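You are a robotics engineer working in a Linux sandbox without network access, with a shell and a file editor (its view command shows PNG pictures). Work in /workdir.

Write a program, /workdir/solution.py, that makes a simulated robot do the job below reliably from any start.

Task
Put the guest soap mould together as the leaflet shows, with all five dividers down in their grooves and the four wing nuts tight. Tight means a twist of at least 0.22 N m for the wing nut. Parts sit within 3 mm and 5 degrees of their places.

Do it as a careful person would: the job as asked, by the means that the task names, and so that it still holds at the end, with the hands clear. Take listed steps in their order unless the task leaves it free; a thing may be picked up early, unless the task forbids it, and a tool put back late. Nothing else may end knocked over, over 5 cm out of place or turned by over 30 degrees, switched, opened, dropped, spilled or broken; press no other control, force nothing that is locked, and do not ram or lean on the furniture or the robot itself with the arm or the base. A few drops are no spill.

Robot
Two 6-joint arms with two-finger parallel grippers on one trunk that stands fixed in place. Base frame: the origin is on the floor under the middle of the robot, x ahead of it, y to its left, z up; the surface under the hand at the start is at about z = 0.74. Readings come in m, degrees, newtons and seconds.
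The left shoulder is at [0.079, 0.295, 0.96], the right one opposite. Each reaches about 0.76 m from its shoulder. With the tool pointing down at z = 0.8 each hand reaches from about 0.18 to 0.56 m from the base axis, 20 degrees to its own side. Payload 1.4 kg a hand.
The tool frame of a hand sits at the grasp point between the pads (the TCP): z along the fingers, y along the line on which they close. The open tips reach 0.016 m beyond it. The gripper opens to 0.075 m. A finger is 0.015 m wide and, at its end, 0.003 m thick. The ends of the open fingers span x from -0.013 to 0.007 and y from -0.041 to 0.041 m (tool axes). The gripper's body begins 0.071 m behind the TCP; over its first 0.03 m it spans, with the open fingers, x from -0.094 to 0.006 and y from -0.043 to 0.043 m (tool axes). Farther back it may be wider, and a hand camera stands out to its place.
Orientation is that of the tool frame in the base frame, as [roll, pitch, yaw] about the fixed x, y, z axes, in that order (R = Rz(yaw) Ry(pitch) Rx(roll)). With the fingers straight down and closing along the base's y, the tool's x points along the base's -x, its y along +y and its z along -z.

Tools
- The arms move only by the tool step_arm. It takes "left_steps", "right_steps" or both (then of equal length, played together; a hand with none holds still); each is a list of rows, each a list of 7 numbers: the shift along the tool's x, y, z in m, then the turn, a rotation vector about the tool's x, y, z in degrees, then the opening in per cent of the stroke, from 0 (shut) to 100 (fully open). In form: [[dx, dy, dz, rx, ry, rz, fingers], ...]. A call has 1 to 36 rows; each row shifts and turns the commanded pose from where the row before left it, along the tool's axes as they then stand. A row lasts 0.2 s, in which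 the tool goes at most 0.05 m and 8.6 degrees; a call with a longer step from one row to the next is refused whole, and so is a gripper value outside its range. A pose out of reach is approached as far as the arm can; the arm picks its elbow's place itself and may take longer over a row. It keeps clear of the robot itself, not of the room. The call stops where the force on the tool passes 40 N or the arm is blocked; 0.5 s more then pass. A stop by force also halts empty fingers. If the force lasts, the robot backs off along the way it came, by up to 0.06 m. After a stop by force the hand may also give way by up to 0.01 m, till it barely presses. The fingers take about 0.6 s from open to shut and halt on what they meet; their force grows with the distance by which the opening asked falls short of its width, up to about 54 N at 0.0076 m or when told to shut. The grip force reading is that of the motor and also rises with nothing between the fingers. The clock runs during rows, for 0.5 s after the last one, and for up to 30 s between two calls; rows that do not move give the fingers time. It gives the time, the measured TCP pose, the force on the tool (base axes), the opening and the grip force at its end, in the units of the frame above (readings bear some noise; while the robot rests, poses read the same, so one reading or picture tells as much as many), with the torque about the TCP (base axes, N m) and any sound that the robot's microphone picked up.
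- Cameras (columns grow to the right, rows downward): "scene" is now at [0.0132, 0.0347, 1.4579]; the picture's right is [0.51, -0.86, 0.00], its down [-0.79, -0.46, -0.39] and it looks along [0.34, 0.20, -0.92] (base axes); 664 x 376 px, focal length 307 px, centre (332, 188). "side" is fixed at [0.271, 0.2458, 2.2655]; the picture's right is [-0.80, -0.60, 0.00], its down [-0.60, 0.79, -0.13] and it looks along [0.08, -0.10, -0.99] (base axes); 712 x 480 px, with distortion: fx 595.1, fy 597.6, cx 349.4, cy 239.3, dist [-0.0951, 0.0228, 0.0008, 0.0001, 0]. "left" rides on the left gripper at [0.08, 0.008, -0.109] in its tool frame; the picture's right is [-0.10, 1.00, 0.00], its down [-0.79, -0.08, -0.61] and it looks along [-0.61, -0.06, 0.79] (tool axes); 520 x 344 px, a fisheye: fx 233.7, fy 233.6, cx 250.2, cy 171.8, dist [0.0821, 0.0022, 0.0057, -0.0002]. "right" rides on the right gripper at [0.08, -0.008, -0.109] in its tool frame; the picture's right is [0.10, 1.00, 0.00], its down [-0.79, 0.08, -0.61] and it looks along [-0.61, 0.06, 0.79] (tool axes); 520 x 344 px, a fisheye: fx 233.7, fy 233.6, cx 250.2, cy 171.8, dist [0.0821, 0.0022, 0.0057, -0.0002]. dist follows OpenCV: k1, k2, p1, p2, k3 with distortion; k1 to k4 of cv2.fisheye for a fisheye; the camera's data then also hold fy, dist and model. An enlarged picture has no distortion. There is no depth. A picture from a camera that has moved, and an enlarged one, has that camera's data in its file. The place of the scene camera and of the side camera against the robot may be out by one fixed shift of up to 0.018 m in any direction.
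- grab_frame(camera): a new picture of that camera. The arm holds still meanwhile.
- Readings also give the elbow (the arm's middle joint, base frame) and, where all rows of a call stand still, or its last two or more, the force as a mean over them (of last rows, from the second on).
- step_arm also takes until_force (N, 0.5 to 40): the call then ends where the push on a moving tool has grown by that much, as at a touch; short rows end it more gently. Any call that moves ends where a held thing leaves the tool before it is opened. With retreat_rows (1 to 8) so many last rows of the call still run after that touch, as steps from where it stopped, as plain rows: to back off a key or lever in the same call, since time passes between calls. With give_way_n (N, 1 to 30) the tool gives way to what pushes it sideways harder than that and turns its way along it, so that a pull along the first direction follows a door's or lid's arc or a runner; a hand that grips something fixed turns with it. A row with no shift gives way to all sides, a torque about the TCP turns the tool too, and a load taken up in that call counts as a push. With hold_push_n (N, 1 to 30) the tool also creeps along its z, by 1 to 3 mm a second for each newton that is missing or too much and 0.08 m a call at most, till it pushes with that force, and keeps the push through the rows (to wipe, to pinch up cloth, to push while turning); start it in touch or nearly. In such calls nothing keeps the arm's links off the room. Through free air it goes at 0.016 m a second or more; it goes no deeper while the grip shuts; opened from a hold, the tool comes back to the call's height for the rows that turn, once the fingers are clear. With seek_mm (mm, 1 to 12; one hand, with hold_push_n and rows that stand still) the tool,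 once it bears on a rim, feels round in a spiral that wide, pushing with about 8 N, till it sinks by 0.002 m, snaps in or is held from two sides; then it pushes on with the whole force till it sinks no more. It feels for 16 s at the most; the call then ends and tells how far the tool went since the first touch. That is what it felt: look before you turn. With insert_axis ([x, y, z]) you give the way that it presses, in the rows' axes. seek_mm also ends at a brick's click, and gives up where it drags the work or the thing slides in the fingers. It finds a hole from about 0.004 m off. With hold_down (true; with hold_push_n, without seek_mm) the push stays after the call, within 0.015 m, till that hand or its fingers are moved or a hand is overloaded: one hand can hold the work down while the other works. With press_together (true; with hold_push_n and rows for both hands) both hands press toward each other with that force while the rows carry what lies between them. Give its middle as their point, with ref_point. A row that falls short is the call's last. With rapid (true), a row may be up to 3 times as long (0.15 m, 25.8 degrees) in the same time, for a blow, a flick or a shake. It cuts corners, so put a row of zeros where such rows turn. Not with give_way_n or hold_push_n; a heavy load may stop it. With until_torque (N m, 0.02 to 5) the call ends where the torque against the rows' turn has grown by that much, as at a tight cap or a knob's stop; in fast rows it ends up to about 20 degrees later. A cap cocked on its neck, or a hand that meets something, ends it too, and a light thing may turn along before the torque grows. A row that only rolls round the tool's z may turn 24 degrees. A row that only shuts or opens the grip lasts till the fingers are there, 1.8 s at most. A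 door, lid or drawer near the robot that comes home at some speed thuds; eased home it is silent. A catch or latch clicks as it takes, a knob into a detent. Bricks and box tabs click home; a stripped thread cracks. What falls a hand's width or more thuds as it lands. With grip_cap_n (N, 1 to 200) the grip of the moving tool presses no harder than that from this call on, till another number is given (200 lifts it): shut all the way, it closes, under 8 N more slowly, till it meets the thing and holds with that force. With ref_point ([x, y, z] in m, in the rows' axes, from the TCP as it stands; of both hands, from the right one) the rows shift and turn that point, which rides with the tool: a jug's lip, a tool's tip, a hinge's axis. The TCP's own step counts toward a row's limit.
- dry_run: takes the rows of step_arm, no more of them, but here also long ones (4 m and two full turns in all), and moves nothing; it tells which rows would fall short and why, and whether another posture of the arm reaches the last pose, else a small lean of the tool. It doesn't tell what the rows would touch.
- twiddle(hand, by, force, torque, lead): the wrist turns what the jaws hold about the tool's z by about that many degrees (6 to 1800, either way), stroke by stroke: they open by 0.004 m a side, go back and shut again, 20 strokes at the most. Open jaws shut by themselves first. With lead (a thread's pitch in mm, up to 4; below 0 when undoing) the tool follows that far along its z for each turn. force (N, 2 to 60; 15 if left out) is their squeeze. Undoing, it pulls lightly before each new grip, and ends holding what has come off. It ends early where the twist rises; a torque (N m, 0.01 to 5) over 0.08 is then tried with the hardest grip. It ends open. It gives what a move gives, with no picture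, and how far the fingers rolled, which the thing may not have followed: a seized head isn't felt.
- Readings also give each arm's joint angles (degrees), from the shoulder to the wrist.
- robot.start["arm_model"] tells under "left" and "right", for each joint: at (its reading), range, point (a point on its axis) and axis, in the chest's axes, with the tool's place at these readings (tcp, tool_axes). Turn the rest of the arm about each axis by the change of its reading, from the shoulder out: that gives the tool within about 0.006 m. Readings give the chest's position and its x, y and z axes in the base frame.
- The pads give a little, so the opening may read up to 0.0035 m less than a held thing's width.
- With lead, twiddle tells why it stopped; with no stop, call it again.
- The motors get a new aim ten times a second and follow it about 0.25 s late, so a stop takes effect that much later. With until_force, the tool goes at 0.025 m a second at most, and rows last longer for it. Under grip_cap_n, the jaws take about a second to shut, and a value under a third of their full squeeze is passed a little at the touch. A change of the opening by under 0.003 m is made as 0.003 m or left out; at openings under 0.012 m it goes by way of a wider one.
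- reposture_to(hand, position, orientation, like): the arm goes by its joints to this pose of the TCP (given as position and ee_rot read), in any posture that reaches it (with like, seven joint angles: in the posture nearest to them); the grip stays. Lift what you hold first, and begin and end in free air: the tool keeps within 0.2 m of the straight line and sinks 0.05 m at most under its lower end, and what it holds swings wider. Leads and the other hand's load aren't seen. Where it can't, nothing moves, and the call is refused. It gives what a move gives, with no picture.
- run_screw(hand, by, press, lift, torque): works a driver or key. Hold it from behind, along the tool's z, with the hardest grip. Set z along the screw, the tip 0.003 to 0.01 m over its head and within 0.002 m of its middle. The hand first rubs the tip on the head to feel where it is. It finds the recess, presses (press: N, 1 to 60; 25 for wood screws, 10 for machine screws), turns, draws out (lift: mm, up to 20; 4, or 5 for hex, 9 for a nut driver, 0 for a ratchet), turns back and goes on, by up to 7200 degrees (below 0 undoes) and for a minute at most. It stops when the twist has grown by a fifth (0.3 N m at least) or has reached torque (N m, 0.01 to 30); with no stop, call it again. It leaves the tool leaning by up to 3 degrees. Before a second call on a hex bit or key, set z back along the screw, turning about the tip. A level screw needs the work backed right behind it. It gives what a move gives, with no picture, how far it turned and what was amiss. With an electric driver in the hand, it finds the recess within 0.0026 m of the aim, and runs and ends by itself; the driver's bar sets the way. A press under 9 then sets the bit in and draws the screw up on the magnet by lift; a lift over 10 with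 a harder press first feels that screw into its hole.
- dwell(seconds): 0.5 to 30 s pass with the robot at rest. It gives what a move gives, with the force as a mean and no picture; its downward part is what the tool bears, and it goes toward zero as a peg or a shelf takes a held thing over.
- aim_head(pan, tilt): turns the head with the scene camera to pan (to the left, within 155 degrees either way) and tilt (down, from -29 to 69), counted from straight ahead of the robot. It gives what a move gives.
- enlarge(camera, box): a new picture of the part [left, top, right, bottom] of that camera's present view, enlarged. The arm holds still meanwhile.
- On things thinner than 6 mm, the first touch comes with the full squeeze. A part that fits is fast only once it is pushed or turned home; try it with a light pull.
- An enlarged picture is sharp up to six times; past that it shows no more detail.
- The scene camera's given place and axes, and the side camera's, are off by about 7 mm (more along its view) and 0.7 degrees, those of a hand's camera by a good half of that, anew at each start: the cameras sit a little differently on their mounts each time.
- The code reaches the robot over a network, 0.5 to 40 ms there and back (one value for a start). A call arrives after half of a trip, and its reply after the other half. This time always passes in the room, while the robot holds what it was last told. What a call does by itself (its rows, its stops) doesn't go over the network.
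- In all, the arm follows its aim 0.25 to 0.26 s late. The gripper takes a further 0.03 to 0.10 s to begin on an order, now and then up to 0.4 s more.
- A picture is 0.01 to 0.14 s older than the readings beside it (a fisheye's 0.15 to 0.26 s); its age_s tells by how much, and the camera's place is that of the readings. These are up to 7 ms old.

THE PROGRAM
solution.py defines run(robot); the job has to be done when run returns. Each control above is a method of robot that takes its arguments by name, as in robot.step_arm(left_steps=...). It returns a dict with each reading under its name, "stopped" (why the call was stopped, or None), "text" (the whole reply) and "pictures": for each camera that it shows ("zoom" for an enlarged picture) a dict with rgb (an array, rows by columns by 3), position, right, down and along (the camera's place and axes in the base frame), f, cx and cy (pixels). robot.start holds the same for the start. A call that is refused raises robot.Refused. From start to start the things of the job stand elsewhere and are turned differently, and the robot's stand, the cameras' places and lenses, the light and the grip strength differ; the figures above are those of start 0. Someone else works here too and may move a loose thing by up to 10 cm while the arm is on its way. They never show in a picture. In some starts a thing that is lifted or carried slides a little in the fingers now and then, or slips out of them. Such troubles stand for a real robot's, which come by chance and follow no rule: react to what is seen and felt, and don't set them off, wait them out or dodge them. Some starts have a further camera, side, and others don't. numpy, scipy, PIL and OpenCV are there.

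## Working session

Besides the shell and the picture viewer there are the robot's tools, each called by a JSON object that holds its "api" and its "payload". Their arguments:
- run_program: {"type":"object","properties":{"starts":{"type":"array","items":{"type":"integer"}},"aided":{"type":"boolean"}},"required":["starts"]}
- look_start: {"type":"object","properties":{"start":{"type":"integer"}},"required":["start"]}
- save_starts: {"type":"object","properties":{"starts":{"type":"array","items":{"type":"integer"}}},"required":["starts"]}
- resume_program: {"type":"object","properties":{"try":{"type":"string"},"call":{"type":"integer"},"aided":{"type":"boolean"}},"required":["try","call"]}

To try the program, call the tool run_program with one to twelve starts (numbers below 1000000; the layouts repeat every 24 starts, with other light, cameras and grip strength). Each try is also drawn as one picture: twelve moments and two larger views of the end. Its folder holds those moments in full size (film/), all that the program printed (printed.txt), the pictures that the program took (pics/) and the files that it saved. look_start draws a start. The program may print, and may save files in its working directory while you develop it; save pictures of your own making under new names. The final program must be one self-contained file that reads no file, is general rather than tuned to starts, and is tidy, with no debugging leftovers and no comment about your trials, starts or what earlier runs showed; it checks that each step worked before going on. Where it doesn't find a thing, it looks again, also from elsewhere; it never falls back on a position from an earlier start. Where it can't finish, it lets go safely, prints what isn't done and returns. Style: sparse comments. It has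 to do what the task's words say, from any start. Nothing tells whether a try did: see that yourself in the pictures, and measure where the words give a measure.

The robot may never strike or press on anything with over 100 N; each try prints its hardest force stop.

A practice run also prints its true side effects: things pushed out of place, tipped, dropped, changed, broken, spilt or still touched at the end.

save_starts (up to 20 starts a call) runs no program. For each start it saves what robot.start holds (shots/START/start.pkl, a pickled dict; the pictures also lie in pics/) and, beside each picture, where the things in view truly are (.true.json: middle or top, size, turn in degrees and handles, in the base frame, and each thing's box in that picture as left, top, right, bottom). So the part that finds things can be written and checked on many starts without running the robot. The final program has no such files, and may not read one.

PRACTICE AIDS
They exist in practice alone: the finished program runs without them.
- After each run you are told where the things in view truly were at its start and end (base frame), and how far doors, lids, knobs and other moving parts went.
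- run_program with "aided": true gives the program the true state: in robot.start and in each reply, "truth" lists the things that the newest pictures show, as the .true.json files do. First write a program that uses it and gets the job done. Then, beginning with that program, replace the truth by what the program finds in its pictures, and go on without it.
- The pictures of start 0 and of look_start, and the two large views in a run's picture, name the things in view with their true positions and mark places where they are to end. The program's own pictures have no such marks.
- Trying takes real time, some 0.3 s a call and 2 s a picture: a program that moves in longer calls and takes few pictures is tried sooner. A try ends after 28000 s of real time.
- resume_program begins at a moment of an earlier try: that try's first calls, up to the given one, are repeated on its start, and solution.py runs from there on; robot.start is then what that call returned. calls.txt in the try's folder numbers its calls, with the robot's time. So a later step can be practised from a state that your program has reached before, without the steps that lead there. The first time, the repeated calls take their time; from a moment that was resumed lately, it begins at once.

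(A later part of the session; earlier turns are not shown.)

```bash
cd /workdir && python3 dev/build.py && cat src/a_base.py src/b_shapes.py src/f_world.py
```

```text
never used: ['WHITE']
undefined: set() lines 2440 longest 160
"""Assembles the guest soap mould with both arms, guided by model fits to the camera pictures."""
from contextlib import suppress
from functools import cached_property, lru_cache
from itertools import product

import cv2
import numpy as np
from scipy.ndimage import label
from scipy.optimize import linear_sum_assignment
from scipy.spatial import ConvexHull
from scipy.spatial.transform import Rotation

MM = 0.001
DEG = np.pi / 180
TABLE = 0.74
HANDS = ("left", "right")
UP = np.array([0.0, 0.0, 1.0])


class Trouble(Exception):
    pass


class Lost(Trouble):
    """A part is not where it was believed to be."""


class Stuck(Trouble):
    """No move is known that would bring the job further."""


# ---------------------------------------------------------------- geometry

def rot(v):
    return cv2.Rodrigues(np.asarray(v, float))[0]


def rotvec(R):
    return Rotation.from_matrix(R).as_rotvec()


def pose(R=None, p=None):
    T = np.eye(4)
    if R is not None:
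        T[:3, :3] = R
    if p is not None:
        T[:3, 3] = p
    return T


def shift(x=0.0, y=0.0, z=0.0):
    return pose(p=(x, y, z))


def turn(x=0.0, y=0.0, z=0.0):
    return pose(rot((x, y, z)))


def flat(x, y, yaw, z=TABLE):
    return pose(rot((0, 0, yaw)), (x, y, z))


def inv(T):
    return pose(T[:3, :3].T, -T[:3, :3].T @ T[:3, 3])


def apply(T, X):
    return np.asarray(X, float) @ T[:3, :3].T + T[:3, 3]


def twist(v):
    return pose(rot(v[3:]), v[:3])


def untwist(T):
    return np.r_[T[:3, 3], rotvec(T[:3, :3])]


def yaw_of(T):
    return np.arctan2(T[1, 0], T[0, 0])


def wrap(a, period=2 * np.pi):
    return (a + period / 2) % period - period / 2


def unit(v):
    return v / np.maximum(np.linalg.norm(v, axis=-1, keepdims=True), 1e-12)


def nearest_rotation(M):
    u, _, v = np.linalg.svd(M)
    return u @ v


def blend(A, B, t):
    return A @ twist(t * untwist(inv(A) @ B))


def sigmas(*v):
    """Three lengths in mm and three angles in degrees."""
    return np.array(v, float) * ([MM] * 3 + [DEG] * 3)



# ---------------------------------------------------------------- shapes

GREEN, GREY, WOOD, BROWN, YELLOW, BLUE, OTHER, WHITE, BLACK, STEEL = range(10)
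PLAIN, HOLE, ROD, RING = range(4)

PLATE = 19 * MM
WALL_H = 42 * MM
BAR_H = 15 * MM
HUB_H = 8.8 * MM
STUD_X, STUD_Y, STUD_TOP = 108.3 * MM, 72.2 * MM, 87 * MM
CELL_X, CELL_Y, END_X = 43.3 * MM, 21.65 * MM, 91.1 * MM
SLOT, WIDE_SLOT = (4.3 * MM, 3.85 * MM), (13.1 * MM, 4.9 * MM)
RACK_PITCH, RACK_FLOOR = 35 * MM, 6 * MM
STROKE = 75 * MM
TIP = 16 * MM


class Solid:
    """A convex body."""

    def __init__(self, corners):
        self.corners = np.array(corners, float)
        self.planes = np.unique(ConvexHull(self.corners).equations.round(7), axis=0)

    def blocks(self, eye, X, inset):
        start = self.planes[:, :3] @ eye + self.planes[:, 3] + inset
        rate = (X - eye) @ self.planes[:, :3].T
        with np.errstate(divide="ignore", invalid="ignore"):
            t = -start / rate
        enter = np.where(rate < 0, t, 0.0).max(1)
        leave = np.where(rate >= 0, t, 1.0).min(1)
        return np.maximum(enter, 0) < np.minimum(leave, 1)

    def distance(self, X):
        return (X @ self.planes[:, :3].T + self.planes[:, 3]).max(-1)


def box(x0, x1, y0, y1, z0, z1):
    return Solid([(x, y, z) for x in (x0, x1) for y in (y0, y1) for z in (z0, z1)])


def post(x, y, z0, z1, radius):
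    return Solid([(x + radius * np.cos(t), y + radius * np.sin(t), z) for t in np.arange(10) * np.pi / 5 for z in (z0, z1)])


class Shape:
    """Points along a part's edges, each with its direction and the normals of the two faces that meet there."""

    def __init__(self, name, colour, size, spacing=3.1 * MM):
        self.name, self.colour, self.size, self.spacing = name, colour, np.array(size) * MM, spacing
        self.rows = np.zeros((0, 15))
        self.solids, self.rounding = [], 0.0

    def add(self, P, along, a, b, radius, kind=PLAIN, colour=None):
        n = len(P)
        tail = [radius, kind, self.colour if colour is None else colour]
        self.rows = np.vstack([self.rows, np.hstack([P] + [np.broadcast_to(v, (n, 3)) for v in (along, a, b, tail)])])

    def edge(self, p, q, a, b, radius, kind=PLAIN, colour=None):
        p, q = np.array(p, float), np.array(q, float)
        length = np.linalg.norm(q - p)
        trim = min(0.25 * length, 0.4 * self.spacing)
        s = np.linspace(trim, length - trim, max(int(length / self.spacing) + 2, 4 if length > 3 * MM else 1)) / length
        self.add(p + s[:, None] * (q - p), (q - p) / length, a, b, radius, kind, colour)

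    def prism(self, outline, lo, hi, radius, frame=np.eye(3)):
        """An anticlockwise outline, drawn out along the third of the frame's axes."""
        pts = np.array(outline, float) @ frame[:2]
        w, self.rounding = frame[2], radius
        steps = unit(np.roll(pts, -1, 0) - pts)
        normals = np.cross(steps, np.cross(frame[0], frame[1]))
        for i, p in enumerate(pts):
            q = pts[(i + 1) % len(pts)]
            self.edge(p + lo * w, q + lo * w, -w, normals[i], radius)
            if hi is not None:
                self.edge(p + hi * w, q + hi * w, w, normals[i], radius)
                if normals[i - 1] @ steps[i] < -0.5:
                    self.edge(p + lo * w, p + hi * w, normals[i - 1], normals[i], radius)

    def ring(self, x, y, z, radius, kind=HOLE, colour=None, n=20):
        t = np.arange(n) * 2 * np.pi / n
        out = np.c_[np.cos(t), np.sin(t), np.zeros(n)]
        self.add(radius * out + (x, y, z), np.cross(UP, out), UP, -out if kind == HOLE else out, 0.0, kind, colour)

    def rod(self, x, y, z0, z1, radius):
        for side in (1, -1):
            self.edge((x, y, z0), (x, y, z1), (side, 0, 0), (0, 0, 0), radius, ROD, STEEL)

    @cached_property
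    def hull(self):
        return Solid(np.vstack([solid.corners for solid in self.solids]))

    def block(self):
        (l, w, h) = self.size
        return box(-l / 2, l / 2, -w / 2, w / 2, 0, h)


UPRIGHT = np.array([(1.0, 0, 0), (0, 0, 1), (0, 1, 0)])


def rectangle(l, w):
    return [(-l / 2, -w / 2), (l / 2, -w / 2), (l / 2, w / 2), (-l / 2, w / 2)]


def wall(name, size, grooves):
    """The grooves (middle, width, depth) are on the +y side."""
    s = Shape(name, WOOD, size)
    s.grooves = np.array(grooves)
    right, y = s.size[:2] / 2
    left = -right
    outline = rectangle(*s.size[:2])[:3]
    s.solids.append(box(left, right, -y, y - max(g[2] for g in grooves), 0, WALL_H))
    for x, w, d in sorted(grooves, reverse=True):
        outline += [(x + w / 2, y), (x + w / 2, y - d), (x - w / 2, y - d), (x - w / 2, y)]
        s.solids.append(box(x + w / 2, right, -y, y, 0, WALL_H))
        right = x - w / 2
    s.solids.append(box(left, right, -y, y, 0, WALL_H))
    s.prism(outline + [(left, y)], 0, WALL_H, 0.5 * MM)
    return s


def long_wall():
    s = wall("long wall", (244, 18, 42), [(k * CELL_X, *SLOT) for k in (-1, 0, 1)] + [(k * END_X, *WIDE_SLOT) for k in (-1, 1)])
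    for k in (-1, 1):
        s.ring(k * STUD_X, 0, WALL_H - 0.8 * MM, 3.7 * MM)
    return s


def divider(name, colour, length, cuts, from_top):
    s = Shape(name, colour, (length, 3.2, 50.4))
    (l, t, _), h = s.size / 2, s.size[2]
    w, c, z = 2.2 * MM, 1.8 * MM, 24.5 * MM
    outline = [(-l, 0), (l, 0), (l, h)]
    for x in sorted(cuts, reverse=True):
        outline += [(x + w + c, h), (x + w, h - c), (x + w, z), (x - w, z), (x - w, h - c), (x - w - c, h)]
    outline.append((-l, h))
    if not from_top:
        outline = [(x, h - z) for x, z in outline[::-1]]
    s.prism(outline, -t, t, 0.3 * MM, UPRIGHT)
    s.solids.append(s.block())
    return s


def plank(name, size):
    s = Shape(name, BROWN, size)
    s.prism(rectangle(*s.size[:2]), 0, s.size[2], 0.7 * MM)
    s.solids.append(s.block())
    return s


def clamp_bar():
    s = plank("clamp bar", (172.2, 30, 15))
    for k in (-1, 1):
        s.ring(k * STUD_Y, 0, BAR_H - 0.8 * MM, 3.85 * MM)
    return s


def mould_base():
    s = Shape("base", GREY, (248, 176, 19))
    s.prism(rectangle(*s.size[:2]), 3 * MM, PLATE, 2 * MM)
    s.solids.append(s.block())
    for x in (-STUD_X, STUD_X):
        for y in (-STUD_Y, STUD_Y):
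            s.rod(x, y, PLATE + 2 * MM, STUD_TOP - 2 * MM, 3 * MM)
            s.ring(x, y, STUD_TOP, 2 * MM, RING, STEEL, 12)
            s.solids.append(post(x, y, PLATE, STUD_TOP, 3 * MM))
    return s


def wing_nut():
    s = Shape("wing nut", STEEL, (34, 15, 18), 1.3 * MM)
    s.ring(0, 0, HUB_H - 0.3 * MM, 7.0 * MM, RING, n=36)
    s.ring(0, 0, HUB_H - 0.4 * MM, 3.3 * MM, n=24)
    s.prism([(7.4 * MM * np.cos(t), 7.4 * MM * np.sin(t)) for t in np.arange(30) * np.pi / 15], 0, None, 0.3 * MM)
    s.rod(0, 0, 0.5 * MM, HUB_H - 0.5 * MM, 7.2 * MM)
    s.solids.append(post(0, 0, 0, HUB_H - 0.4 * MM, 7.3 * MM))
    wing = np.array([(6.5, 2.6), (10.9, 3.2), (16.7, 9.2), (17, 15), (13.6, 18), (9.3, 17.1), (5.8, 8.4)]) * MM
    for outline in (wing, wing[::-1] * (-1, 1)):
        s.prism(outline, -1.7 * MM, 1.7 * MM, 0.4 * MM, UPRIGHT)
        s.solids.append(Solid([(x, y, z) for x, z in outline for y in (-1.7 * MM, 1.7 * MM)]))
    return s


def finger(side):
    """In the tool's frame with the jaws shut; sections are (z, x from, x to, thickness)."""
    s = Shape("finger", BLACK, (0, 0, 0), 1.0 * MM)
    sections = np.array(FINGER) * MM
    rings = [[(x, side * y, z) for x in (x0, x1) for y in (0, t)] for z, x0, x1, t in sections]
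    s.solids = [Solid(a + b) for a, b in zip(rings, rings[1:])]
    (slant, _, inner, outer), (slant2, _, _, outer2) = rings[:2]
    X, Y = np.array([1.0, 0, 0]), np.array([0.0, side, 0])
    s.edge(outer, outer2, X, Y, 0.3 * MM)
    s.edge(inner, outer, X, UP, 0.3 * MM)
    s.edge(inner, slant, -Y, UP, 0.3 * MM)
    s.edge(slant, slant2, -Y, unit(UP - X), 0.3 * MM)
    return s


FINGER = [(16, -3, 5, 3), (-4, -23, 6, 6.5), (-26, -46, 6.5, 15), (-52, -75, 7, 24), (-75, -90, 7, 24)]
SHAPES = dict(base=mould_base(), long=long_wall(), bar=clamp_bar(), nut=wing_nut(), rack=plank("rack", (70, 168.5, 19)),
              on_edge=plank("clamp bar", (172.2, 15, 30)),
              short=wall("short wall", (135, 12, 42), [(k * CELL_Y, *SLOT) for k in (-1, 1)]),
              yellow=divider("long divider", YELLOW, 177, (-CELL_X, 0, CELL_X), True),
              blue=divider("short divider", BLUE, 132.9, (-CELL_Y, CELL_Y), False))
FINGERS = {side: finger(side) for side in (-1, 1)}
PALM = Shape("palm", BLACK, (0, 0, 0))
PALM.solids.append(box(-0.094, 0.006, -0.045, 0.045, -0.2, -0.064))
MOULD = Shape("mould", WOOD, (248, 176, 72))
MOULD.solids += [MOULD.block()] + [box(k * 0.093, k * 0.124, -0.088, 0.088, 0, 0.088) for k in (-1, 1)]


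# ---------------------------------------------------------------- looking

STANDING = sigmas(1.0, 1.0, 0.1, 0.1, 0.1, 0.5)
RACKED = sigmas(1.5, 1.0, 0.2, 1.0, 0.2, 0.7)
FITTED = sigmas(0.5, 0.5, 0.2, 0.4, 0.1, 0.3)
GRIPPED = sigmas(1.0, 0.3, 1.0, 0.4, 0.7, 0.5)
DISTURBED = sigmas(4, 4, 0.1, 0.1, 0.1, 3)
FALLEN = sigmas(5, 5, 5, 10, 4, 4)
WALLS, DIVIDERS = ("long", "short"), ("yellow", "blue")


def level(node, sigma):
    """The covariance, in the node's own axes, of sigmas given in the table's axes."""
    A = np.kron(np.eye(2), node.world[:3, :3].T)
    return A @ np.diag(sigma ** 2) @ A.T


class Part(Node):
    def __init__(self, kind, T, parent=None):
        super().__init__(T, SHAPES[kind], parent)
        self.kind, self.slot, self.done, self.lost = kind, None, False, False
        self.nominal = None if parent is None else T

    @property
    def propped(self):
        """Whether the part is loose but does not stand flat on the table."""
        return self.parent is None and (abs(self.T[2, 3] - TABLE) > 1.5 * MM or self.T[2, 2] < np.cos(2 * DEG))

    def belief(self):
        """How far the part may have strayed since it was last seen, and from where."""
        if self.parent is None:
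            return 0.25 * FALLEN if self.propped else level(self, STANDING)
        if not isinstance(self.parent, Part):
            return GRIPPED
        return RACKED if self.slot is None else FITTED, blend(self.nominal, self.T, 0.75)

    @property
    def middle(self):
        return apply(self.world, UP * self.shape.size[2] / 2)


class Eyes:
    def __init__(self, robot, arms):
        self.robot, self.arms = robot, arms
        self.hues, self.parts, self.earlier = {}, [], None

    def of(self, kind):
        return [part for part in self.parts if part.kind == kind]

    def picture(self, camera, box=None):
        if box is None:
            picture = Picture(self.robot.grab_frame(camera=camera)["pictures"][camera], self.hues.get(camera))
            self.hues.setdefault(camera, picture.hue)
            return picture
        return Picture(self.robot.enlarge(camera=camera, box=[int(v) for v in box])["pictures"]["zoom"], self.hues.get(camera))

    def view(self, arm, details=(), half=50):
        """The hand camera's picture, with enlarged ones round the given points."""
        if not arm.still:
            arm.wait()
        pictures = [self.picture(arm.hand)]
        for X in details:
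            uv = np.clip(pictures[0].project(apply(inv(arm.camera.world), X)), half, pictures[0].size - half)
            pictures.append(self.picture(arm.hand, np.r_[uv - half, uv + half]))
        return View(arm.camera, pictures, [body for a in self.arms for body in a.bodies])

    def in_sight(self, view):
        near = []
        for part in self.parts:
            X = apply(inv(view.camera.world) @ part.world, part.shape.rows[::7, :3])
            limit = 0.2 if part.kind == "nut" else 0.36
            if np.sum(view.pictures[0].inside(view.pictures[0].project(X)) & (np.linalg.norm(X, axis=1) < limit)) > 3:
                near.append(part)
        return near

    def calibrate_mount(self, arm):
        """Finds where the camera sits, from the open fingertips."""
        view = self.view(arm, [apply(f.world, UP * 0.008) for f in arm.fingers], 45)
        view.hiding = []
        given, best = arm.camera.T, (0, arm.camera.T)
        for depth in (0, -0.008, 0.008):
            arm.camera.T = given @ shift(z=depth)
            fit = Fit([view], arm.fingers, {arm.camera: (sigmas(4, 4, 8, 0.05, 0.05, 0.3), given)}, reaches=(5, 3, 2, 1, 0.5))
            best = max(best, (min(fit.support(f)[0] for f in arm.fingers), arm.camera.T), key=lambda b: b[0])
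        arm.camera.T = best[1]
        return best[0] > 0.55

    def fit(self, arm, view, unsure=None, reaches=(4, 2, 1, 0.5)):
        """Fits the hand and the parts in sight to a view, and learns from it where the arm truly is."""
        parts = self.in_sight(view)
        expected = arm.tool.T.copy()
        loose = {arm.tool: (arm.calibration.doubt(arm.q, arm.slack), expected)}
        for part in parts + [p.parent for p in parts if isinstance(p.parent, Part)]:
            loose[part] = (unsure or {}).get(part, part.belief())
        self.earlier = {node: node.T for node in loose}, arm.calibration.state.copy(), arm.calibration.cov.copy()
        if np.sqrt(np.trace(loose[arm.tool][0][3:, 3:])) > 2 * DEG:
            swing_onto(view, parts, arm.tool)
            Fit([view], parts, {arm.tool: loose[arm.tool]}, self.parts, (12, 8, 5, 3))
        fit = Fit([view], parts, loose, self.parts, reaches)
        arm.calibration.learn(arm.q, arm.slack, untwist(inv(expected) @ arm.tool.T), fit.doubt(arm.tool))
        return fit

    def confirm(self, arm, fit, part):
        """Takes the last fit back unless it shows the part, or what it carries, where it was expected."""
        support, count = fit.support(part, *[p for p in self.parts if p.parent is part])
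        log("  confirm", part.kind, "%.2f/%d" % (support, count), "across %.2f/%d" % fit.support(part, across=True))
        if support < 0.45 or count < 15:
            poses, arm.calibration.state, arm.calibration.cov = self.earlier
            for node, T in poses.items():
                node.T = T
            part.lost = True
            raise Lost(f"the {part.shape.name} is not where it was")
```

```bash
cd /workdir && cat src/j_job.py src/i_mate.py src/i_nut.py
```

```text
# ---------------------------------------------------------------- the job

class Job(Hands):
    PATIENCE = 16

    def __init__(self, robot):
        super().__init__(robot)
        self.move = self.place = None
        self.pulls_left = 0

    def loose(self, kind=None):
        return [p for p in self.parts if p.kind in SLOTS and p.slot is None and kind in (None, p.kind)]

    def free(self, kind):
        return [i for i in range(len(SLOTS[kind])) if i not in [p.slot for p in self.eyes.of(kind)]]

    def undone(self):
        counts = {kind: len(slots) - sum(p.done for p in self.eyes.of(kind)) for kind, slots in SLOTS.items()}
        return {kind: n for kind, n in counts.items() if n}

    def withdraw(self):
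        arm = self.working
        if arm:
            if arm.held and arm.held.slot is not None:
                self.thread.release()
            if not arm.held:
                arm.jaws(min(max(arm.opening, arm.width + 0.014), STROKE))
            arm.glide(shift(z=0.03) @ arm.tool.T, 0.006)
            self.park()

    def take_stock(self):
        """Gets the arms out of the picture and looks over the table, from more sides while anything is missing."""
        self.withdraw()
        for pan, tilt in ((15, 58), (-15, 55), (42, 55), (10, 45)):
            self.survey.run(pan, tilt)
            log("STOCK", self.survey.missing(), [(p.kind, p.middle[:2].round(3).tolist()) for p in self.loose() if p.parent is None])
            if self.survey.wanted("bar") and self.eyes.of("base") and not any(arm.held for arm in self.arms):
                lost = [p.middle * (1, 1, 0) + (TABLE + 0.035) * UP for p in self.survey.phantoms if p.shape.name == "clamp bar"]
                any(self.hunt(spot) for spot in self.survey.traces("bar") + lost[-1:])
                self.park()
                self.survey.find_clutter()
            if not self.survey.missing():
                return
        if not self.eyes.of("base"):
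            raise Stuck("the mould base is not to be found")

    def put_aside(self, move):
        """Gives a move whose part is in the hand a free spot for its goal."""
        aside = None if move.part.kind in DIVIDERS else self.planner.relay(move.part, begun=move).goal
        move.slot, move.goal = None, move.origin if aside is None else aside

    def deliver(self, move):
        self.use(move.arm)
        move.tries += 1
        if move.tries > 2 and move.part.kind not in DIVIDERS:
            self.put_aside(move)
        if move.slot is None:
            self.set_down(move)
        elif move.part.kind == "nut":
            self.screw(move)
        else:
            self.insert(move)

    def carry_out(self, move):
        log("MOVE", say(move))
        self.move = move
        self.take(move)
        if move.arm.held:
            self.deliver(move)

    def fetch_base(self):
        """Takes one step toward having the base within easy reach of both arms; tells whether one was needed."""
        planner, base = self.planner, self.base
        if self.place is None:
            for arm in self.arms[::-1]:
                if arm not in self.calibrated:
                    self.use(arm)
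            self.place, self.pulls_left = planner.choose_place(base, self.loose(), {kind: self.free(kind) for kind in SLOTS}), 12
            log("PLACE", untwist(inv(base.T) @ self.place) / U)
        if not self.pulls_left:
            return False
        workable = np.isfinite(planner.convenience(base.T[None], {"nut": ([], self.free("nut") or [0])})[0])
        if workable and np.linalg.norm(apply(self.place, STUDS) - apply(base.T, STUDS), axis=1).mean() < 0.012:
            self.place = base.T
        move = planner.clearing(base, self.place, self.loose())
        drag = None if move else planner.next_drag(base, self.place, 0.006 if workable else -0.006)
        if move:
            self.carry_out(move)
        elif drag:
            self.pulls_left -= 1
            if not self.drag(*drag):
                self.pulls_left //= 3
        elif np.any(self.place != base.T):
            log("base", untwist(inv(self.place) @ base.T) / U)
            self.place = base.T
        else:
            self.pulls_left = 0
        return True

    def step(self):
        if self.move and self.move.arm.held:
            return self.deliver(self.move)
        self.move = None
        checkpoint(self)
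        kind = next(iter(self.undone()))
        fallen = self.eyes.of("on_edge") + [p for p in self.loose() if p.propped]
        for part in fallen:
            move = self.planner.relay(part) if part.kind not in (kind, *DIVIDERS) else None
            if move and np.isfinite(move.cost):
                return self.carry_out(move)
        if self.fetch_base():
            return
        started = [p for p in self.eyes.of(kind) if p.slot is not None and not p.done]
        if started:
            self.move = self.planner.retightening(started[0])
            self.screw(self.move)
        elif self.loose(kind):
            parts = [p for p in fallen if p.kind == kind] or self.loose(kind)
            self.carry_out(self.planner.next_move(parts, {i: self.base.world @ SLOTS[kind][i] for i in self.free(kind)}))
        else:
            raise Stuck(f"a {SHAPES[kind].name} is not to be had")

    def work(self):
        play({arm: [parked(arm)] * 3 for arm in self.arms})
        unsure, troubles = True, 0
        for _ in range(90):
            try:
                if unsure or any(part.lost for part in self.parts):
                    self.take_stock()
                unsure = False
                if not self.undone():
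                    break
                self.step()
            except Trouble as trouble:
                log("TROUBLE", trouble.args[0])
                unsure, troubles = True, troubles + 1
                if troubles > self.PATIENCE:
                    break
                if isinstance(trouble, Stuck):
                    self.place = None
                elif self.move:
                    self.planner.discourage(self.move)

    def finish(self):
        """Leaves the hands empty and clear, and says what is left to do."""
        with suppress(Trouble):
            if self.move and self.move.arm.held and self.move.part.slot is None:
                self.put_aside(self.move)
                self.deliver(self.move)
        with suppress(Trouble):
            self.withdraw()
        for kind, count in self.undone().items():
            print(f"Not done: {count} x {SHAPES[kind].name}")


def run(robot):
    job = Job(robot)
    job.work()
    job.finish()


ON_STUDS = ("long", "bar")
BACK = 10.5


class Mating:
    """Steers a held part over its slot.

    A stance is, in mm: the shift toward the end away from the camera, then the sideways shift of that end and of the
    near end, then the heights of their lower corners.
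    """

    def __init__(self, eyes, move):
        self.eyes, self.arm, self.part, self.kind, self.slot = eyes, move.arm, move.part, move.part.kind, move.slot
        self.base, self.length = eyes.of("base")[0], self.part.shape.size[0]
        self.way = turn(z=np.pi * round(yaw_of(inv(self.base.world @ SLOTS[self.kind][self.slot]) @ move.goal) / np.pi))
        self.far = -np.sign(apply(inv(self.part.T), self.arm.camera.T[:3, 3])[0])
        self.entry = ENTRY[self.kind] / MM

    def seat(self):
        """Where the part belongs, going by where the walls that hold its ends have come to stand."""
        T = SLOTS[self.kind][self.slot]
        hosts = [p for p in self.eyes.of(dict(short="long", yellow="short", blue="long").get(self.kind)) if p.slot is not None]
        if len(hosts) == 2:
            ends = apply(T, np.outer((-0.5, 0.5), (self.length, 0, 0))) + WALL_H * UP
            for end in ends:
                host = min(hosts, key=lambda p: np.linalg.norm(p.T[:3, 3] - end))
                end[:] = apply(host.T @ inv(host.nominal), end)
            T = flat(*ends.mean(0)[:2], np.arctan2(*(ends[1] - ends[0])[1::-1]), T[2, 3])
        return self.base.world @ T @ self.way

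    def aim(self, *stance):
        x, far_y, near_y, far_z, near_z = np.array(stance) * MM
        slant = turn(0, self.far * (near_z - far_z) / self.length, self.far * (far_y - near_y) / self.length)
        return self.seat() @ shift(self.far * x, (far_y + near_y) / 2, (far_z + near_z) / 2) @ slant @ inv(self.part.T)

    def stance(self):
        ends = apply(inv(self.seat()) @ self.part.world, np.outer((0.5, -0.5), (self.far * self.length, 0, 0))) / MM
        return np.r_[self.far * ends[:, 0].mean(), ends[:, 1], ends[:, 2]]

    def steer(self, *legs):
        """Each leg is a stance and the number of rows to get there."""
        stances = [self.stance()]
        for *stance, rows in legs:
            stances += list(np.linspace(stances[-1], stance, rows + 1)[1:])
        return self.arm.run(self.arm.track([self.aim(*stance) for stance in stances[1:]]))

    def over(self, height):
        return self.aim(0, 0, 0, height, height)

    def hover(self):
        if self.kind in ON_STUDS:
            return self.over(self.entry + 18)
        return self.aim(-BACK, 0, 0, self.entry + 15, self.entry + 27)

    def onto_studs(self):
        above, below = self.over(self.entry + 4), self.entry - 9
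        self.arm.glide(above, 0.003)
        self.arm.settle(above, sigmas(1, 1, 2.5, 0.8, 0.5, 0.4), 4)
        log("  above", self.stance())
        self.steer((0, 0, 0, below, below, 5))
        for size in (2.2, 3):
            log("  pressed", self.stance(), self.arm.force)
            if self.stance()[3:].max() < self.entry - 4.5:
                return True
            self.arm.shake(self.over(below), size)
        return self.stance()[3:].max() < self.entry - 4.5

    def into_grooves(self, attempt):
        """The far end dips into the mould and feels along the wall for its groove; then the near end comes down."""
        top, push, wide = WALL_H / MM, 3.5, 4.5 + 0.7 * attempt
        low, high = top - 11 - 1.5 * attempt, top + 7
        sweep = ((0.55 * wide, 2), (-wide, 6), (wide, 7), (0, 3))
        follow = -1 if self.kind == "blue" else 1
        self.steer((-BACK - attempt, 0, 0, low, high, 7))
        log("  dipped", self.stance(), self.arm.force)
        self.steer((push, 0, 0, low, high, 5), *[(push, y, follow * y, low, high, rows) for y, rows in sweep], (push, 0, 0, top - 10, top - 10, 7))
        log("  lowered", self.stance(), self.arm.force)
        if self.stance()[4] > top - 6.5:
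            self.steer(*[(push, 0, y, top - 10, top - 10, rows) for y, rows in sweep], (1.5, 0, 0, top - 12, top - 12, 2))
            log("  swept", self.stance(), self.arm.force)
        return self.stance()[3:].max() < top - 5

    def enter(self, attempt):
        return (self.onto_studs() if self.kind in ON_STUDS else self.into_grooves(attempt)) and self.press_home(attempt)

    def press_home(self, attempt):
        """Goes down in stages, so that a jam is felt before it is forced, and shakes the part where it sticks."""
        height, stage, jams = self.stance()[3:].mean(), 11, 0
        while jams < 3:
            goal = height - stage if height > stage + 2 else -3.5
            self.steer((0, 0, 0, goal, goal, 1 + int((height - goal) / 5)))
            if goal < 0 or self.stance()[3:].mean() > goal + 4.5:
                self.arm.shake(self.over(goal - 2 * jams * (goal < 0)), 2.1 + 0.3 * jams)
            height = self.stance()[3:].mean()
            log("  down", self.stance(), self.arm.force)
            if self.stance()[3:].max() < 2 and goal < -2.5 or abs(self.stance()[0]) > 6.5:
                break
            jams, stage = (jams + 1, 11) if height > goal + 4.5 else (jams, 16)
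        self.arm.run([self.arm.q] * 2)
        return height < (7 if attempt == 0 else 18)

    def withdraw(self):
        *place, far, near = self.stance()
        lift = max(self.entry + 6 - min(far, near), 0)
        self.steer((*np.clip(place, -2, 2), far + lift, near + lift, 1 + int(lift / 6)))
        self.arm.glide(self.hover(), 0.005)


class Threading:
    """Starts a held nut on its stud and runs it down. Heights are in mm over the stud's tip, angles in degrees clockwise."""

    TIGHT, OPEN = 0.42, 0.054

    def __init__(self, eyes, move):
        self.eyes, self.arm, self.nut, self.base = eyes, move.arm, move.part, eyes.of("base")[0]
        self.stud, self.yaw = STUDS[move.slot], yaw_of(move.goal)
        self.grip = inv(GRASPS["nut"].poses[move.grasp]) @ shift(z=-1.5 * MM)
        self.height = -4.5 if move.arm.held else self.place()[2]

    def aim(self, z, angle=0.0, aside=(0, 0), grip=None):
        tip = apply(self.base.world, self.stud) + np.r_[aside, z] * MM
        return flat(*tip[:2], self.yaw - angle * DEG, tip[2]) @ inv(self.nut.T if grip is None else grip)

    def place(self):
        return (self.nut.world[:3, 3] - apply(self.base.world, self.stud)) / MM

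    def angle(self):
        return wrap(self.yaw - yaw_of(self.nut.world) - np.pi / 2) / DEG + 90

    def say(self, tag):  # dev
        log("  ", tag, self.place(), "%.1f" % self.angle(), self.arm.force, self.arm.torque, self.arm.width)

    def sweep(self, z, start, end, step, grip=None):
        return self.arm.track([self.aim(z, a, grip=grip) for a in np.linspace(start, end, 2 + int(abs(end - start) / step))[1:]])

    def start(self, attempt):
        """Feels for the stud's tip, makes half a turn, and tells by a light pull whether the thread has taken."""
        arm, press = self.arm, -7 - attempt % 3
        arm.glide(self.aim(4), 0.003)
        arm.settle(self.aim(4), sigmas(0.8, 0.8, 2, 1, 1, 1), 4)
        self.say("above")
        radii = np.r_[np.linspace(0.5, 2.5 + 0.6 * attempt, 18 + 4 * attempt), np.linspace(2, 0, 4)]
        spiral = [self.aim(press, 0, r * np.array([np.cos(0.8 * k), np.sin(0.8 * k)])) for k, r in enumerate(radii)]
        arm.run(arm.track(line(arm.tool.T, self.aim(press), 0.002) + spiral))
        self.say("spiral")
        arm.run(self.sweep(press - 2, 0, 180, 7.8))
        self.say("turned")
        before = self.place()[2]
        arm.run(arm.track([self.aim(before + z, 180) for z in (3, 7, 7)]))
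        self.say("pulled")
        taken = self.place()[2] < before + 4.5
        if taken:
            arm.run(arm.track([self.aim(self.height, 180)] * 2))
        else:
            arm.run(self.sweep(0, 180, 0, 7.8))
            arm.glide(self.aim(12), 0.004)
        return taken

    def seat(self, yaw):
        """Notes where the nut sits on its stud, turned so that the next stroke has most of its range ahead."""
        self.nut.parent, self.nut.T = self.base, flat(*self.stud[:2], yaw - yaw_of(self.base.world), STUD_TOP + self.height * MM)
        if not -20 < self.angle() <= 160:
            self.nut.T = self.nut.T @ turn(z=np.pi)
        self.nut.nominal = self.nut.T

    def around(self, above=0.0):
        return self.aim(self.height + above, self.angle(), grip=self.grip)

    def release(self):
        self.height = max(self.height - 0.5, -ENTRY["nut"] / MM)
        self.arm.held, self.arm.opening = None, self.OPEN
        self.seat(yaw_of(self.nut.world))

    def inspect(self):
        """Finds how high the nut sits and how it is turned."""
        view = self.eyes.view(self.arm, [self.nut.middle])
        self.eyes.fit(self.arm, view)
        shifts = grid(MM, MM, 7 * MM) + (-6 - self.height) * MM * UP
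        search(view, self.nut, self.eyes.parts, turns_about((0, 0, 0), UP, range(-90, 90, 5)), shifts, reluctance=0.02)
        self.eyes.fit(self.arm, view, {self.nut: sigmas(0.3, 0.3, 1, 0.5, 0.5, 3)}, (1, 0.5))
        log("  placed nut", self.place(), untwist(inv(self.nut.nominal) @ self.nut.T) / U)
        self.height = float(np.clip(self.place()[2], -ENTRY["nut"] / MM, -4.5))
        self.seat(yaw_of(self.nut.world))

    def swing_back(self, look):
        arm, end = self.arm, self.angle()
        self.release()
        arm.run([arm.chain.angles(arm.aim)] + self.sweep(self.height, end, self.angle(), 23, self.grip), rapid=True)
        arm.trim(self.around(), 0.3)
        if look:
            self.eyes.fit(arm, self.eyes.view(arm))
        e = arm.error(self.around())  # dev
        arm.settle(self.around(), sigmas(2.5, 2.5, 2, 2.5, 2.5, 4), 2)
        log("   back", e / U)

    def stroke(self):
        """Grips the hub and turns it on by half a turn, slowly once the bar is near; tells whether it came tight."""
        arm, nut, z = self.arm, self.nut, self.height - 0.5
        nut.attach(arm.tool)
        nut.T[1, 3] = 0
        arm.held, arm.grasped, arm.opening = nut, 0.018, 0
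        free = z > -9.8
        path = [arm.chain.angles(arm.aim)] + self.sweep(z, self.angle(), 180, 23 if free else 7.8)
        stopped = arm.run(path, until_torque=0.33, rapid=free)
        self.say("stroke")
        while stopped:
            start = self.angle()
            for extra in range(4, 25, 4):
                arm.run(arm.track([self.aim(z, start + extra)] * 3))
                self.say("  extra %d" % extra)
                if arm.torque[2] > self.TIGHT:
                    arm.run([arm.q] * 2)
                    return True
            stopped = self.angle() < 170 and arm.run(self.sweep(z, self.angle(), 180, 7.8), until_torque=0.33)
        return False
```

```bash
cd /workdir && cat src/i_hands.py
```

```text
# ---------------------------------------------------------------- handling

SLIDE = 7 * MM


def parked(arm):
    return np.array([75 * np.sign(arm.chain.root[1]), 0, 83, 97, 0, 0]) * DEG


class Hands:
    def __init__(self, robot):
        self.robot = robot
        self.arms = [Arm(robot, hand) for hand in HANDS]
        self.eyes = Eyes(robot, self.arms)
        self.parts = self.eyes.parts
        self.survey = Survey(self.eyes)
        self.planner = Planner(self.arms, self.survey)
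        self.working, self.thread, self.calibrated = None, None, []

    @property
    def base(self):
        return self.eyes.of("base")[0]

    def route(self, arm, goal):
        """Poses that lead to the goal, no higher than it takes to clear everything on the way."""
        ground = self.planner.ground(arm.held)
        body = hand_skin(round(max(arm.width, arm.opening), 3))
        if arm.held:
            body = np.vstack([body, apply(arm.held.T @ shift(z=-SLIDE), lattice(arm.held.shape.block(), 0.015))])
        inland, best = depth_inside(self.survey.table), (np.inf, None)
        for radii in ((0, 1), (0.26, 0.46), (0.26, 0.40), (0.3, 0.34)):
            stops = []
            for T in (arm.tool.T, goal):
                out = (T[:3, 3] - arm.chain.root) * (1, 1, 0)
                stops.append(pose(p=unit(out) * np.clip(np.linalg.norm(out), *radii) - out) @ T)
            knots = [arm.angles_for(T) for T in (arm.tool.T, *stops, goal)]
            path = [knots[0]]
            for a, b in zip(knots, knots[1:]):
                path += list(np.linspace(a, b, 1 + int(np.ceil(2.5 * arm.strides(a, b, 0.6) - 0.01)))[1:])
            poses, read = np.array([(arm.true_pose(q), arm.chain.pose(q)) for q in path]).swapaxes(0, 1)
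            lift = np.maximum(0.014 - ground.gap(poses, body, 0.014), 0)
            lift = np.array([lift[max(i - 2, 0):i + 3].max() for i in range(len(lift))])
            lift = np.minimum(np.maximum.accumulate(lift), np.maximum.accumulate(lift[::-1])[::-1])
            poses[:, 2, 3] += lift
            read[:, 2, 3] += lift
            q, spare = arm.chain.solve(read)
            strain = np.maximum(arm.chain.limits[:, 0] - q, q - np.minimum(arm.chain.limits[:, 1], FOLDED + 5 * DEG)).max() + 3 * DEG
            cost = lift.max() + 0.0003 * len(path) + 4 * max(-spare.min(), 0) + 2 * max(strain, 0)
            cost += 0.002 * np.sum(lookup(inland, poses[:, :3, 3]) < 0.015) * bool(arm.held)
            best = min(best, (cost, poses), key=lambda b: b[0])
        if best[0] > 0.3:
            raise Trouble("the way is blocked")
        return best[1]

    def travel(self, arm, goal):
        poses = self.route(arm, goal)
        arm.along([poses[0]], 0.012, list(poses[2:-1:2]) + [poses[-1]], [goal])
        arm.trim(goal, 0.35)

    def park(self):
        if self.working:
            self.travel(self.working, self.working.true_pose(parked(self.working)))
        self.working = None

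    def use(self, arm):
        if self.working is not arm:
            self.park()
            self.working = arm
        if arm not in self.calibrated:
            self.calibrate(arm)
            self.calibrated.append(arm)

    def calibrate(self, arm):
        """Looks at the fingertips and the table from a few postures."""
        toward = self.base.world[:2, 3] - arm.chain.root[:2]
        mounted = seen = 0
        arm.opening = STROKE
        for swing, twist_, lean in ((-5, 0, -15), (10, 45, 0), (-15, -45, 0), (20, 0, 0), (0, 20, -25), (-30, 0, 0)):
            angle = np.arctan2(toward[1], toward[0]) + swing * DEG * np.sign(arm.chain.root[1]) * -1
            spot = arm.chain.root[:2] + 0.39 * np.array([np.cos(angle), np.sin(angle)])
            self.travel(arm, flat(*spot, angle + twist_ * DEG, TABLE + 0.16) @ DOWN @ turn(y=lean * DEG))
            mounted = mounted or self.eyes.calibrate_mount(arm)
            if mounted:
                self.eyes.fit(arm, self.eyes.view(arm), {p: level(p, DISTURBED * 0.5) for p in self.parts if p.parent is None}, (6, 4, 2, 1))
                seen += 1
            if seen == 3:
                return
        if not seen:
            raise Trouble(f"the {arm.hand} camera does not show the fingertips")

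    def spot(self, arm, part, wide):
        """Looks at a part on the table or in the rack from close by."""
        view = self.eyes.view(arm, [part.middle] * (part.kind == "nut"))
        root = part.parent or part
        if part.kind == "nut":
            self.eyes.fit(arm, view)
            angles, span, step = (range(-90, 90, 6), 0.012, MM) if wide else (range(-8, 9, 2), 0.003, 0.5 * MM)
            search(view, part, self.parts, [turn(z=a * DEG) for a in angles], grid(span, span, 0, step), step)
            fit = self.eyes.fit(arm, view, reaches=(1, 0.5))
        elif wide:
            fit = self.eyes.fit(arm, view, {root: 0.5 * FALLEN if root.propped else level(root, DISTURBED)}, (8, 5, 3, 2, 1, 0.5))
        else:
            fit = self.eyes.fit(arm, view, reaches=(3, 2, 1, 0.5))
        self.eyes.confirm(arm, fit, part)
        return view

    def hunt(self, spot):
        """Looks for a fallen bar from several sides with a hand camera."""
        views = [self.survey.view]
        for arm, T in self.planner.vantages(spot):
            self.use(arm)
            arm.opening = STROKE
            self.travel(arm, T)
            view = self.eyes.view(arm)
            self.eyes.fit(arm, view)
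            views.append(View(frozen(arm.camera), view.pictures, map(frozen, view.hiding)))
        dump(self, views, spot)  # dev
        T = locate(SHAPES["bar"], views, self.parts, spot)
        if T is not None:
            middle = T @ shift(z=BAR_H / 2)
            forms = [Part(kind, middle @ turn(x=roll * DEG) @ shift(z=-SHAPES[kind].size[2] / 2))
                     for kind, roll in (("bar", 0), ("bar", 180), ("on_edge", 90), ("on_edge", 270))]
            part = min(forms, key=lambda p: min(self.planner.picks(p, self.planner.ground())[0].min() + RELAY * (p.kind != "bar"), 20) - p.T[2, 2])
            if part.T[2, 2] > np.cos(4 * DEG) and part.T[2, 3] < TABLE + 2.5 * MM:
                part.T = flat(*part.T[:2, 3], yaw_of(part.T))
            log("HUNTED", part.kind, part.middle * 1000, part.T[2, :3], true_error(self, part))
            self.parts.append(part)
        return T is not None

    def reach(self, arm, T, within):
        arm.glide(T, 0.006)
        arm.trim(T, 0.35)
        e = arm.error(T)  # dev
        arm.settle(T, within, 2)
        log("   reach", e / U, arm.error(T) / U, arm.force)
        return np.all(np.abs(arm.error(T)) < 2 * within)

    def take(self, move):
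        """Picks a part up, unless a close look shows that it faces the other way."""
        part, arm, grasps = move.part, move.arm, GRASPS[move.part.kind]
        self.use(arm)
        grip = tipped(move.tip) @ grasps.poses[move.grasp]
        rise = part.shape.size[2] - apply(grasps.poses[move.grasp], TIP * UP)[2]
        arm.opening = max(grasps.opening(move.grasp, move.tip), 0.04)
        self.travel(arm, part.world @ shift(z=rise + 0.03) @ grip)
        view = self.spot(arm, part, True)
        if part.kind in WALLS and groove_side(view, part, self.parts) < -0.25:
            part.T = part.T @ turn(z=np.pi)
            return
        arm.opening = grasps.opening(move.grasp, move.tip)
        self.reach(arm, part.world @ shift(z=rise + 0.007) @ grip, sigmas(3, 2.5, 4, 1.5, 1.5, 1.5))
        self.spot(arm, part, False)
        if not self.reach(arm, part.world @ grip, sigmas(2, 1.5, 1.2 if part.kind in ("nut", "bar") else 3.5, 1.5, 1.5, 1.5)):
            raise Lost(f"the fingers do not get round the {part.shape.name}")
        off = untwist(inv(part.world @ grip) @ arm.tool.T) * (1, 0, 1, 0, 1, 0)
        arm.jaws(0)
        log("took", part.kind, off / U, "width", arm.width, arm.reply[arm.hand + "_grip_force"])
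        thickness = grasps.thickness[move.grasp]
        if not max(thickness - 5 * MM, MM) < arm.width < thickness + 2.5 * MM:
            raise Lost(f"the fingers missed the {part.shape.name}")
        move.origin = part.world
        part.parent, part.T, arm.held, arm.grasped = arm.tool, inv(grasps.poses[move.grasp] @ twist(off)), part, arm.width
        if part.kind in DIVIDERS:
            view = self.close_up(arm)
            search(view, part, [part], turns_about(0.04 * UP, (0, 1, 0), np.arange(-2, 2.1, 0.5)), grid(3 * MM, 0, 0, 0.25 * MM), 0.4 * MM, (0, -1), 0.05, 0.03)
            Fit([view], [part], {part: sigmas(1.5, 0.3, 0.2, 0.4, 1.2, 0.5)}, reaches=(1, 0.5))
            log("  reference", untwist(grasps.poses[move.grasp] @ twist(off) @ part.T) / U)
        part.gripped = part.T
        arm.glide(shift(z=0.02) @ arm.tool.T, 0.005)

    def let_go(self, move, parent=None):
        move.arm.held = None
        move.part.attach(parent)
        move.arm.jaws(GRASPS[move.part.kind].opening(move.grasp))

    def close_up(self, arm):
        """A view with the held part's near end enlarged."""
        part = arm.held
        near = np.sign(apply(inv(part.T), arm.camera.T[:3, 3])[0]) * min(part.shape.size[0] / 2 - 0.01, 0.08)
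        return self.eyes.view(arm, [part.middle if part.kind == "nut" else apply(part.world, (near, 0, 0))])

    def study(self, arm):
        """Looks at the part in the hand, which may have slid, together with what lies below it."""
        part, view = arm.held, self.close_up(arm)
        before, pivot = part.T, apply(inv(part.T), 0.6 * TIP * UP)
        if part.kind == "nut":
            search(view, part, [part], turns_about(pivot, (0, 1, 0), range(-18, 19, 3)), grid(2 * MM, 0, 4 * MM) - 3 * MM * UP, reluctance=0.1)
        else:
            shifts = grid(4 * MM, 0, 12 * MM, MM) - 9 * MM * UP
            search(view, part, [part], turns_about(pivot, (0, 1, 0), range(-24, 25, 2)), shifts, MM, (0, -1), 0.25, 0.08, (8, 1, 1))
        slid = untwist(inv(before) @ part.T)
        if np.any(np.abs(slid) > sigmas(4.5, 9, 2.6, 9, 3.5, 9)):
            log("  SLID", slid / U)
            part.gripped = part.T
        else:
            part.T = before
        expected = part.gripped @ twist(untwist(inv(part.gripped) @ part.T) * (1, 0, 1, 0, 1, 0))
        fit = self.eyes.fit(arm, view, {part: (sigmas(2, 0.3, 1.0, 0.4, 1.5, 0.5), expected)}, (3, 2, 1, 0.5))
        log("  study", slid[::2] / U[::2], "across %.2f/%d" % fit.support(part, across=True))
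        return fit

    def face(self, move):
        """Studies the held part over the mould; makes sure that the mould is there and that the grip is still good."""
        self.eyes.confirm(move.arm, self.study(move.arm), self.base)
        part = move.part
        depth = part.shape.size[2] - apply(inv(part.T), TIP * UP)[2]
        pivoted = np.linalg.norm(untwist(GRASPS[part.kind].poses[move.grasp] @ part.T)[3:])
        if part.kind not in DIVIDERS and (depth < dict(bar=4, nut=12).get(part.kind, 9) * MM or pivoted > 14 * DEG):
            move.tries = np.inf
            raise Trouble(f"the {part.shape.name} has slid too far in the fingers")

    def set_down(self, move):
        arm, part = move.arm, move.part
        self.travel(arm, shift(z=0.02) @ move.goal @ inv(part.T))
        self.study(arm)
        self.reach(arm, shift(z=0.006) @ move.goal @ inv(part.T), sigmas(3, 3, 3, 1, 1, 2))
        arm.glide(shift(z=-0.003) @ move.goal @ inv(part.T), 0.003)
        arm.wait()
        log("set down", untwist(inv(move.goal) @ part.world) / U)
        self.let_go(move)
        part.T, part.lost = flat(*part.T[:2, 3], yaw_of(part.T)), part.kind in TOPPLE
        arm.glide(pose(p=move.goal[:3, 2] * (part.shape.size[2] + 0.01)) @ arm.tool.T, 0.008)

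    def drag(self, arm, stud, grasp, pull):
        """Pulls the base by a stud, and tells whether it came along."""
        self.use(arm)
        grip = GRASPS["stud"].poses[grasp]

        def at(z=0.0):
            return pose(p=apply(self.base.world, stud) + z * UP) @ grip

        arm.opening = 0.04
        self.travel(arm, at(0.04))
        self.spot(arm, self.base, True)
        arm.opening = GRASPS["stud"].opening(grasp)
        self.reach(arm, at(0.024), sigmas(2, 2, 3, 2, 2, 2))
        self.reach(arm, at(), sigmas(1.5, 2, 3, 2, 2, 2))
        arm.jaws(0)
        if arm.width < 2 * MM:
            raise Lost("the fingers missed the stud")
        start, before = arm.tool.T, apply(self.base.T, stud)
        arm.glide(pose(p=pull + 0.008 * unit(pull)) @ start, 0.006)
        arm.wait()
        log("dragged", pull / MM, (arm.tool.T - start)[:3, 3] / MM, "width", arm.width, "force", arm.force)
        arm.shake(arm.tool.T, 1.2)
        self.base.T = dragged(self.base.T, stud, (arm.tool.T - start)[:3, 3])[-1]
        expected = self.base.T  # dev
        arm.jaws(GRASPS["stud"].opening(grasp))
        arm.glide(shift(z=0.045) @ arm.tool.T)
        view = self.eyes.view(arm)
        search(view, self.base, self.parts, turns_about(stud, UP, range(-16, 17)), grid(0.008, 0.008, 0, 2 * MM), 2 * MM)
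        self.eyes.confirm(arm, self.eyes.fit(arm, view, {self.base: level(self.base, DISTURBED)}), self.base)
        log("   base off model", untwist(inv(expected) @ self.base.T) / U)
        return (apply(self.base.T, stud) - before) @ pull > 0.3 * pull @ pull

    def insert(self, move):
        arm, part = move.arm, move.part
        mating = Mating(self.eyes, move)
        self.travel(arm, mating.hover())
        for attempt in range(4):
            arm.shake(mating.hover())
            arm.trim(mating.hover(), 0.7)
            self.face(move)
            if mating.enter(attempt):
                break
            mating.withdraw()
        else:
            raise Trouble(f"the {part.shape.name} does not go in")
        part.slot, part.nominal = move.slot, SLOTS[part.kind][move.slot] @ mating.way
        self.let_go(move, self.base)
        part.T = seat = inv(self.base.world) @ mating.seat()
        arm.glide(shift(z=0.045) @ arm.tool.T, 0.008)
        view = self.eyes.view(arm)
        self.eyes.fit(arm, view, {part: sigmas(1, 1, 2, 1, 1, 0.5)})
        search(view, part, self.parts, turns_about((0, 0, 0), (0, 1, 0), range(-14, 15)), grid(0, 0, 0.014, MM) + 0.012 * UP, MM, (0,), 0.25, 0.07)
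        fit = self.eyes.fit(arm, view, {part: sigmas(1, 1, 2, 1, 1, 0.5)}, (2, 1, 0.5))
        ends = apply(inv(seat) @ part.T, np.outer((-0.5, 0.5), (mating.length, 0, 0)))
        log("  placed", part.kind, untwist(inv(part.nominal) @ part.T) / U, ends[:, 2] / MM, "%.2f/%d" % fit.support(part), "across %.2f/%d" % fit.support(part, across=True))
        part.done = ends[:, 2].max() < 4.5 * MM and fit.support(part)[0] > 0.4
        if not part.done:
            part.slot = None
            part.attach(None)

    def screw(self, move):
        """Starts the nut in the hand, or takes up one that is on its stud already, and runs it down until it is tight."""
        arm, nut = move.arm, move.part
        thread = self.thread = Threading(self.eyes, move)
        if arm.held:
            self.travel(arm, thread.aim(14))
            for attempt in range(4):
                arm.shake(thread.aim(12))
                arm.trim(thread.aim(12), 0.7)
                self.face(move)
                if thread.start(attempt):
                    break
            else:
                raise Trouble("the wing nut does not take on its stud")
            nut.slot = move.slot
            thread.swing_back(True)
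        else:
            self.use(arm)
            arm.opening = Threading.OPEN
            self.travel(arm, thread.around(35))
            thread.inspect()
            self.reach(arm, thread.around(), sigmas(2, 2, 1.5, 2, 2, 3))
        for stroke in range(20):
            if thread.stroke():
                break
            thread.swing_back(stroke % 4 == 3)
        else:
            raise Trouble("the wing nut does not come tight")
        thread.release()
        arm.wait(3)
        arm.glide(shift(z=0.035) @ arm.tool.T, 0.008)
        thread.inspect()
        nut.done = thread.height < 3 - ENTRY["nut"] / MM
```

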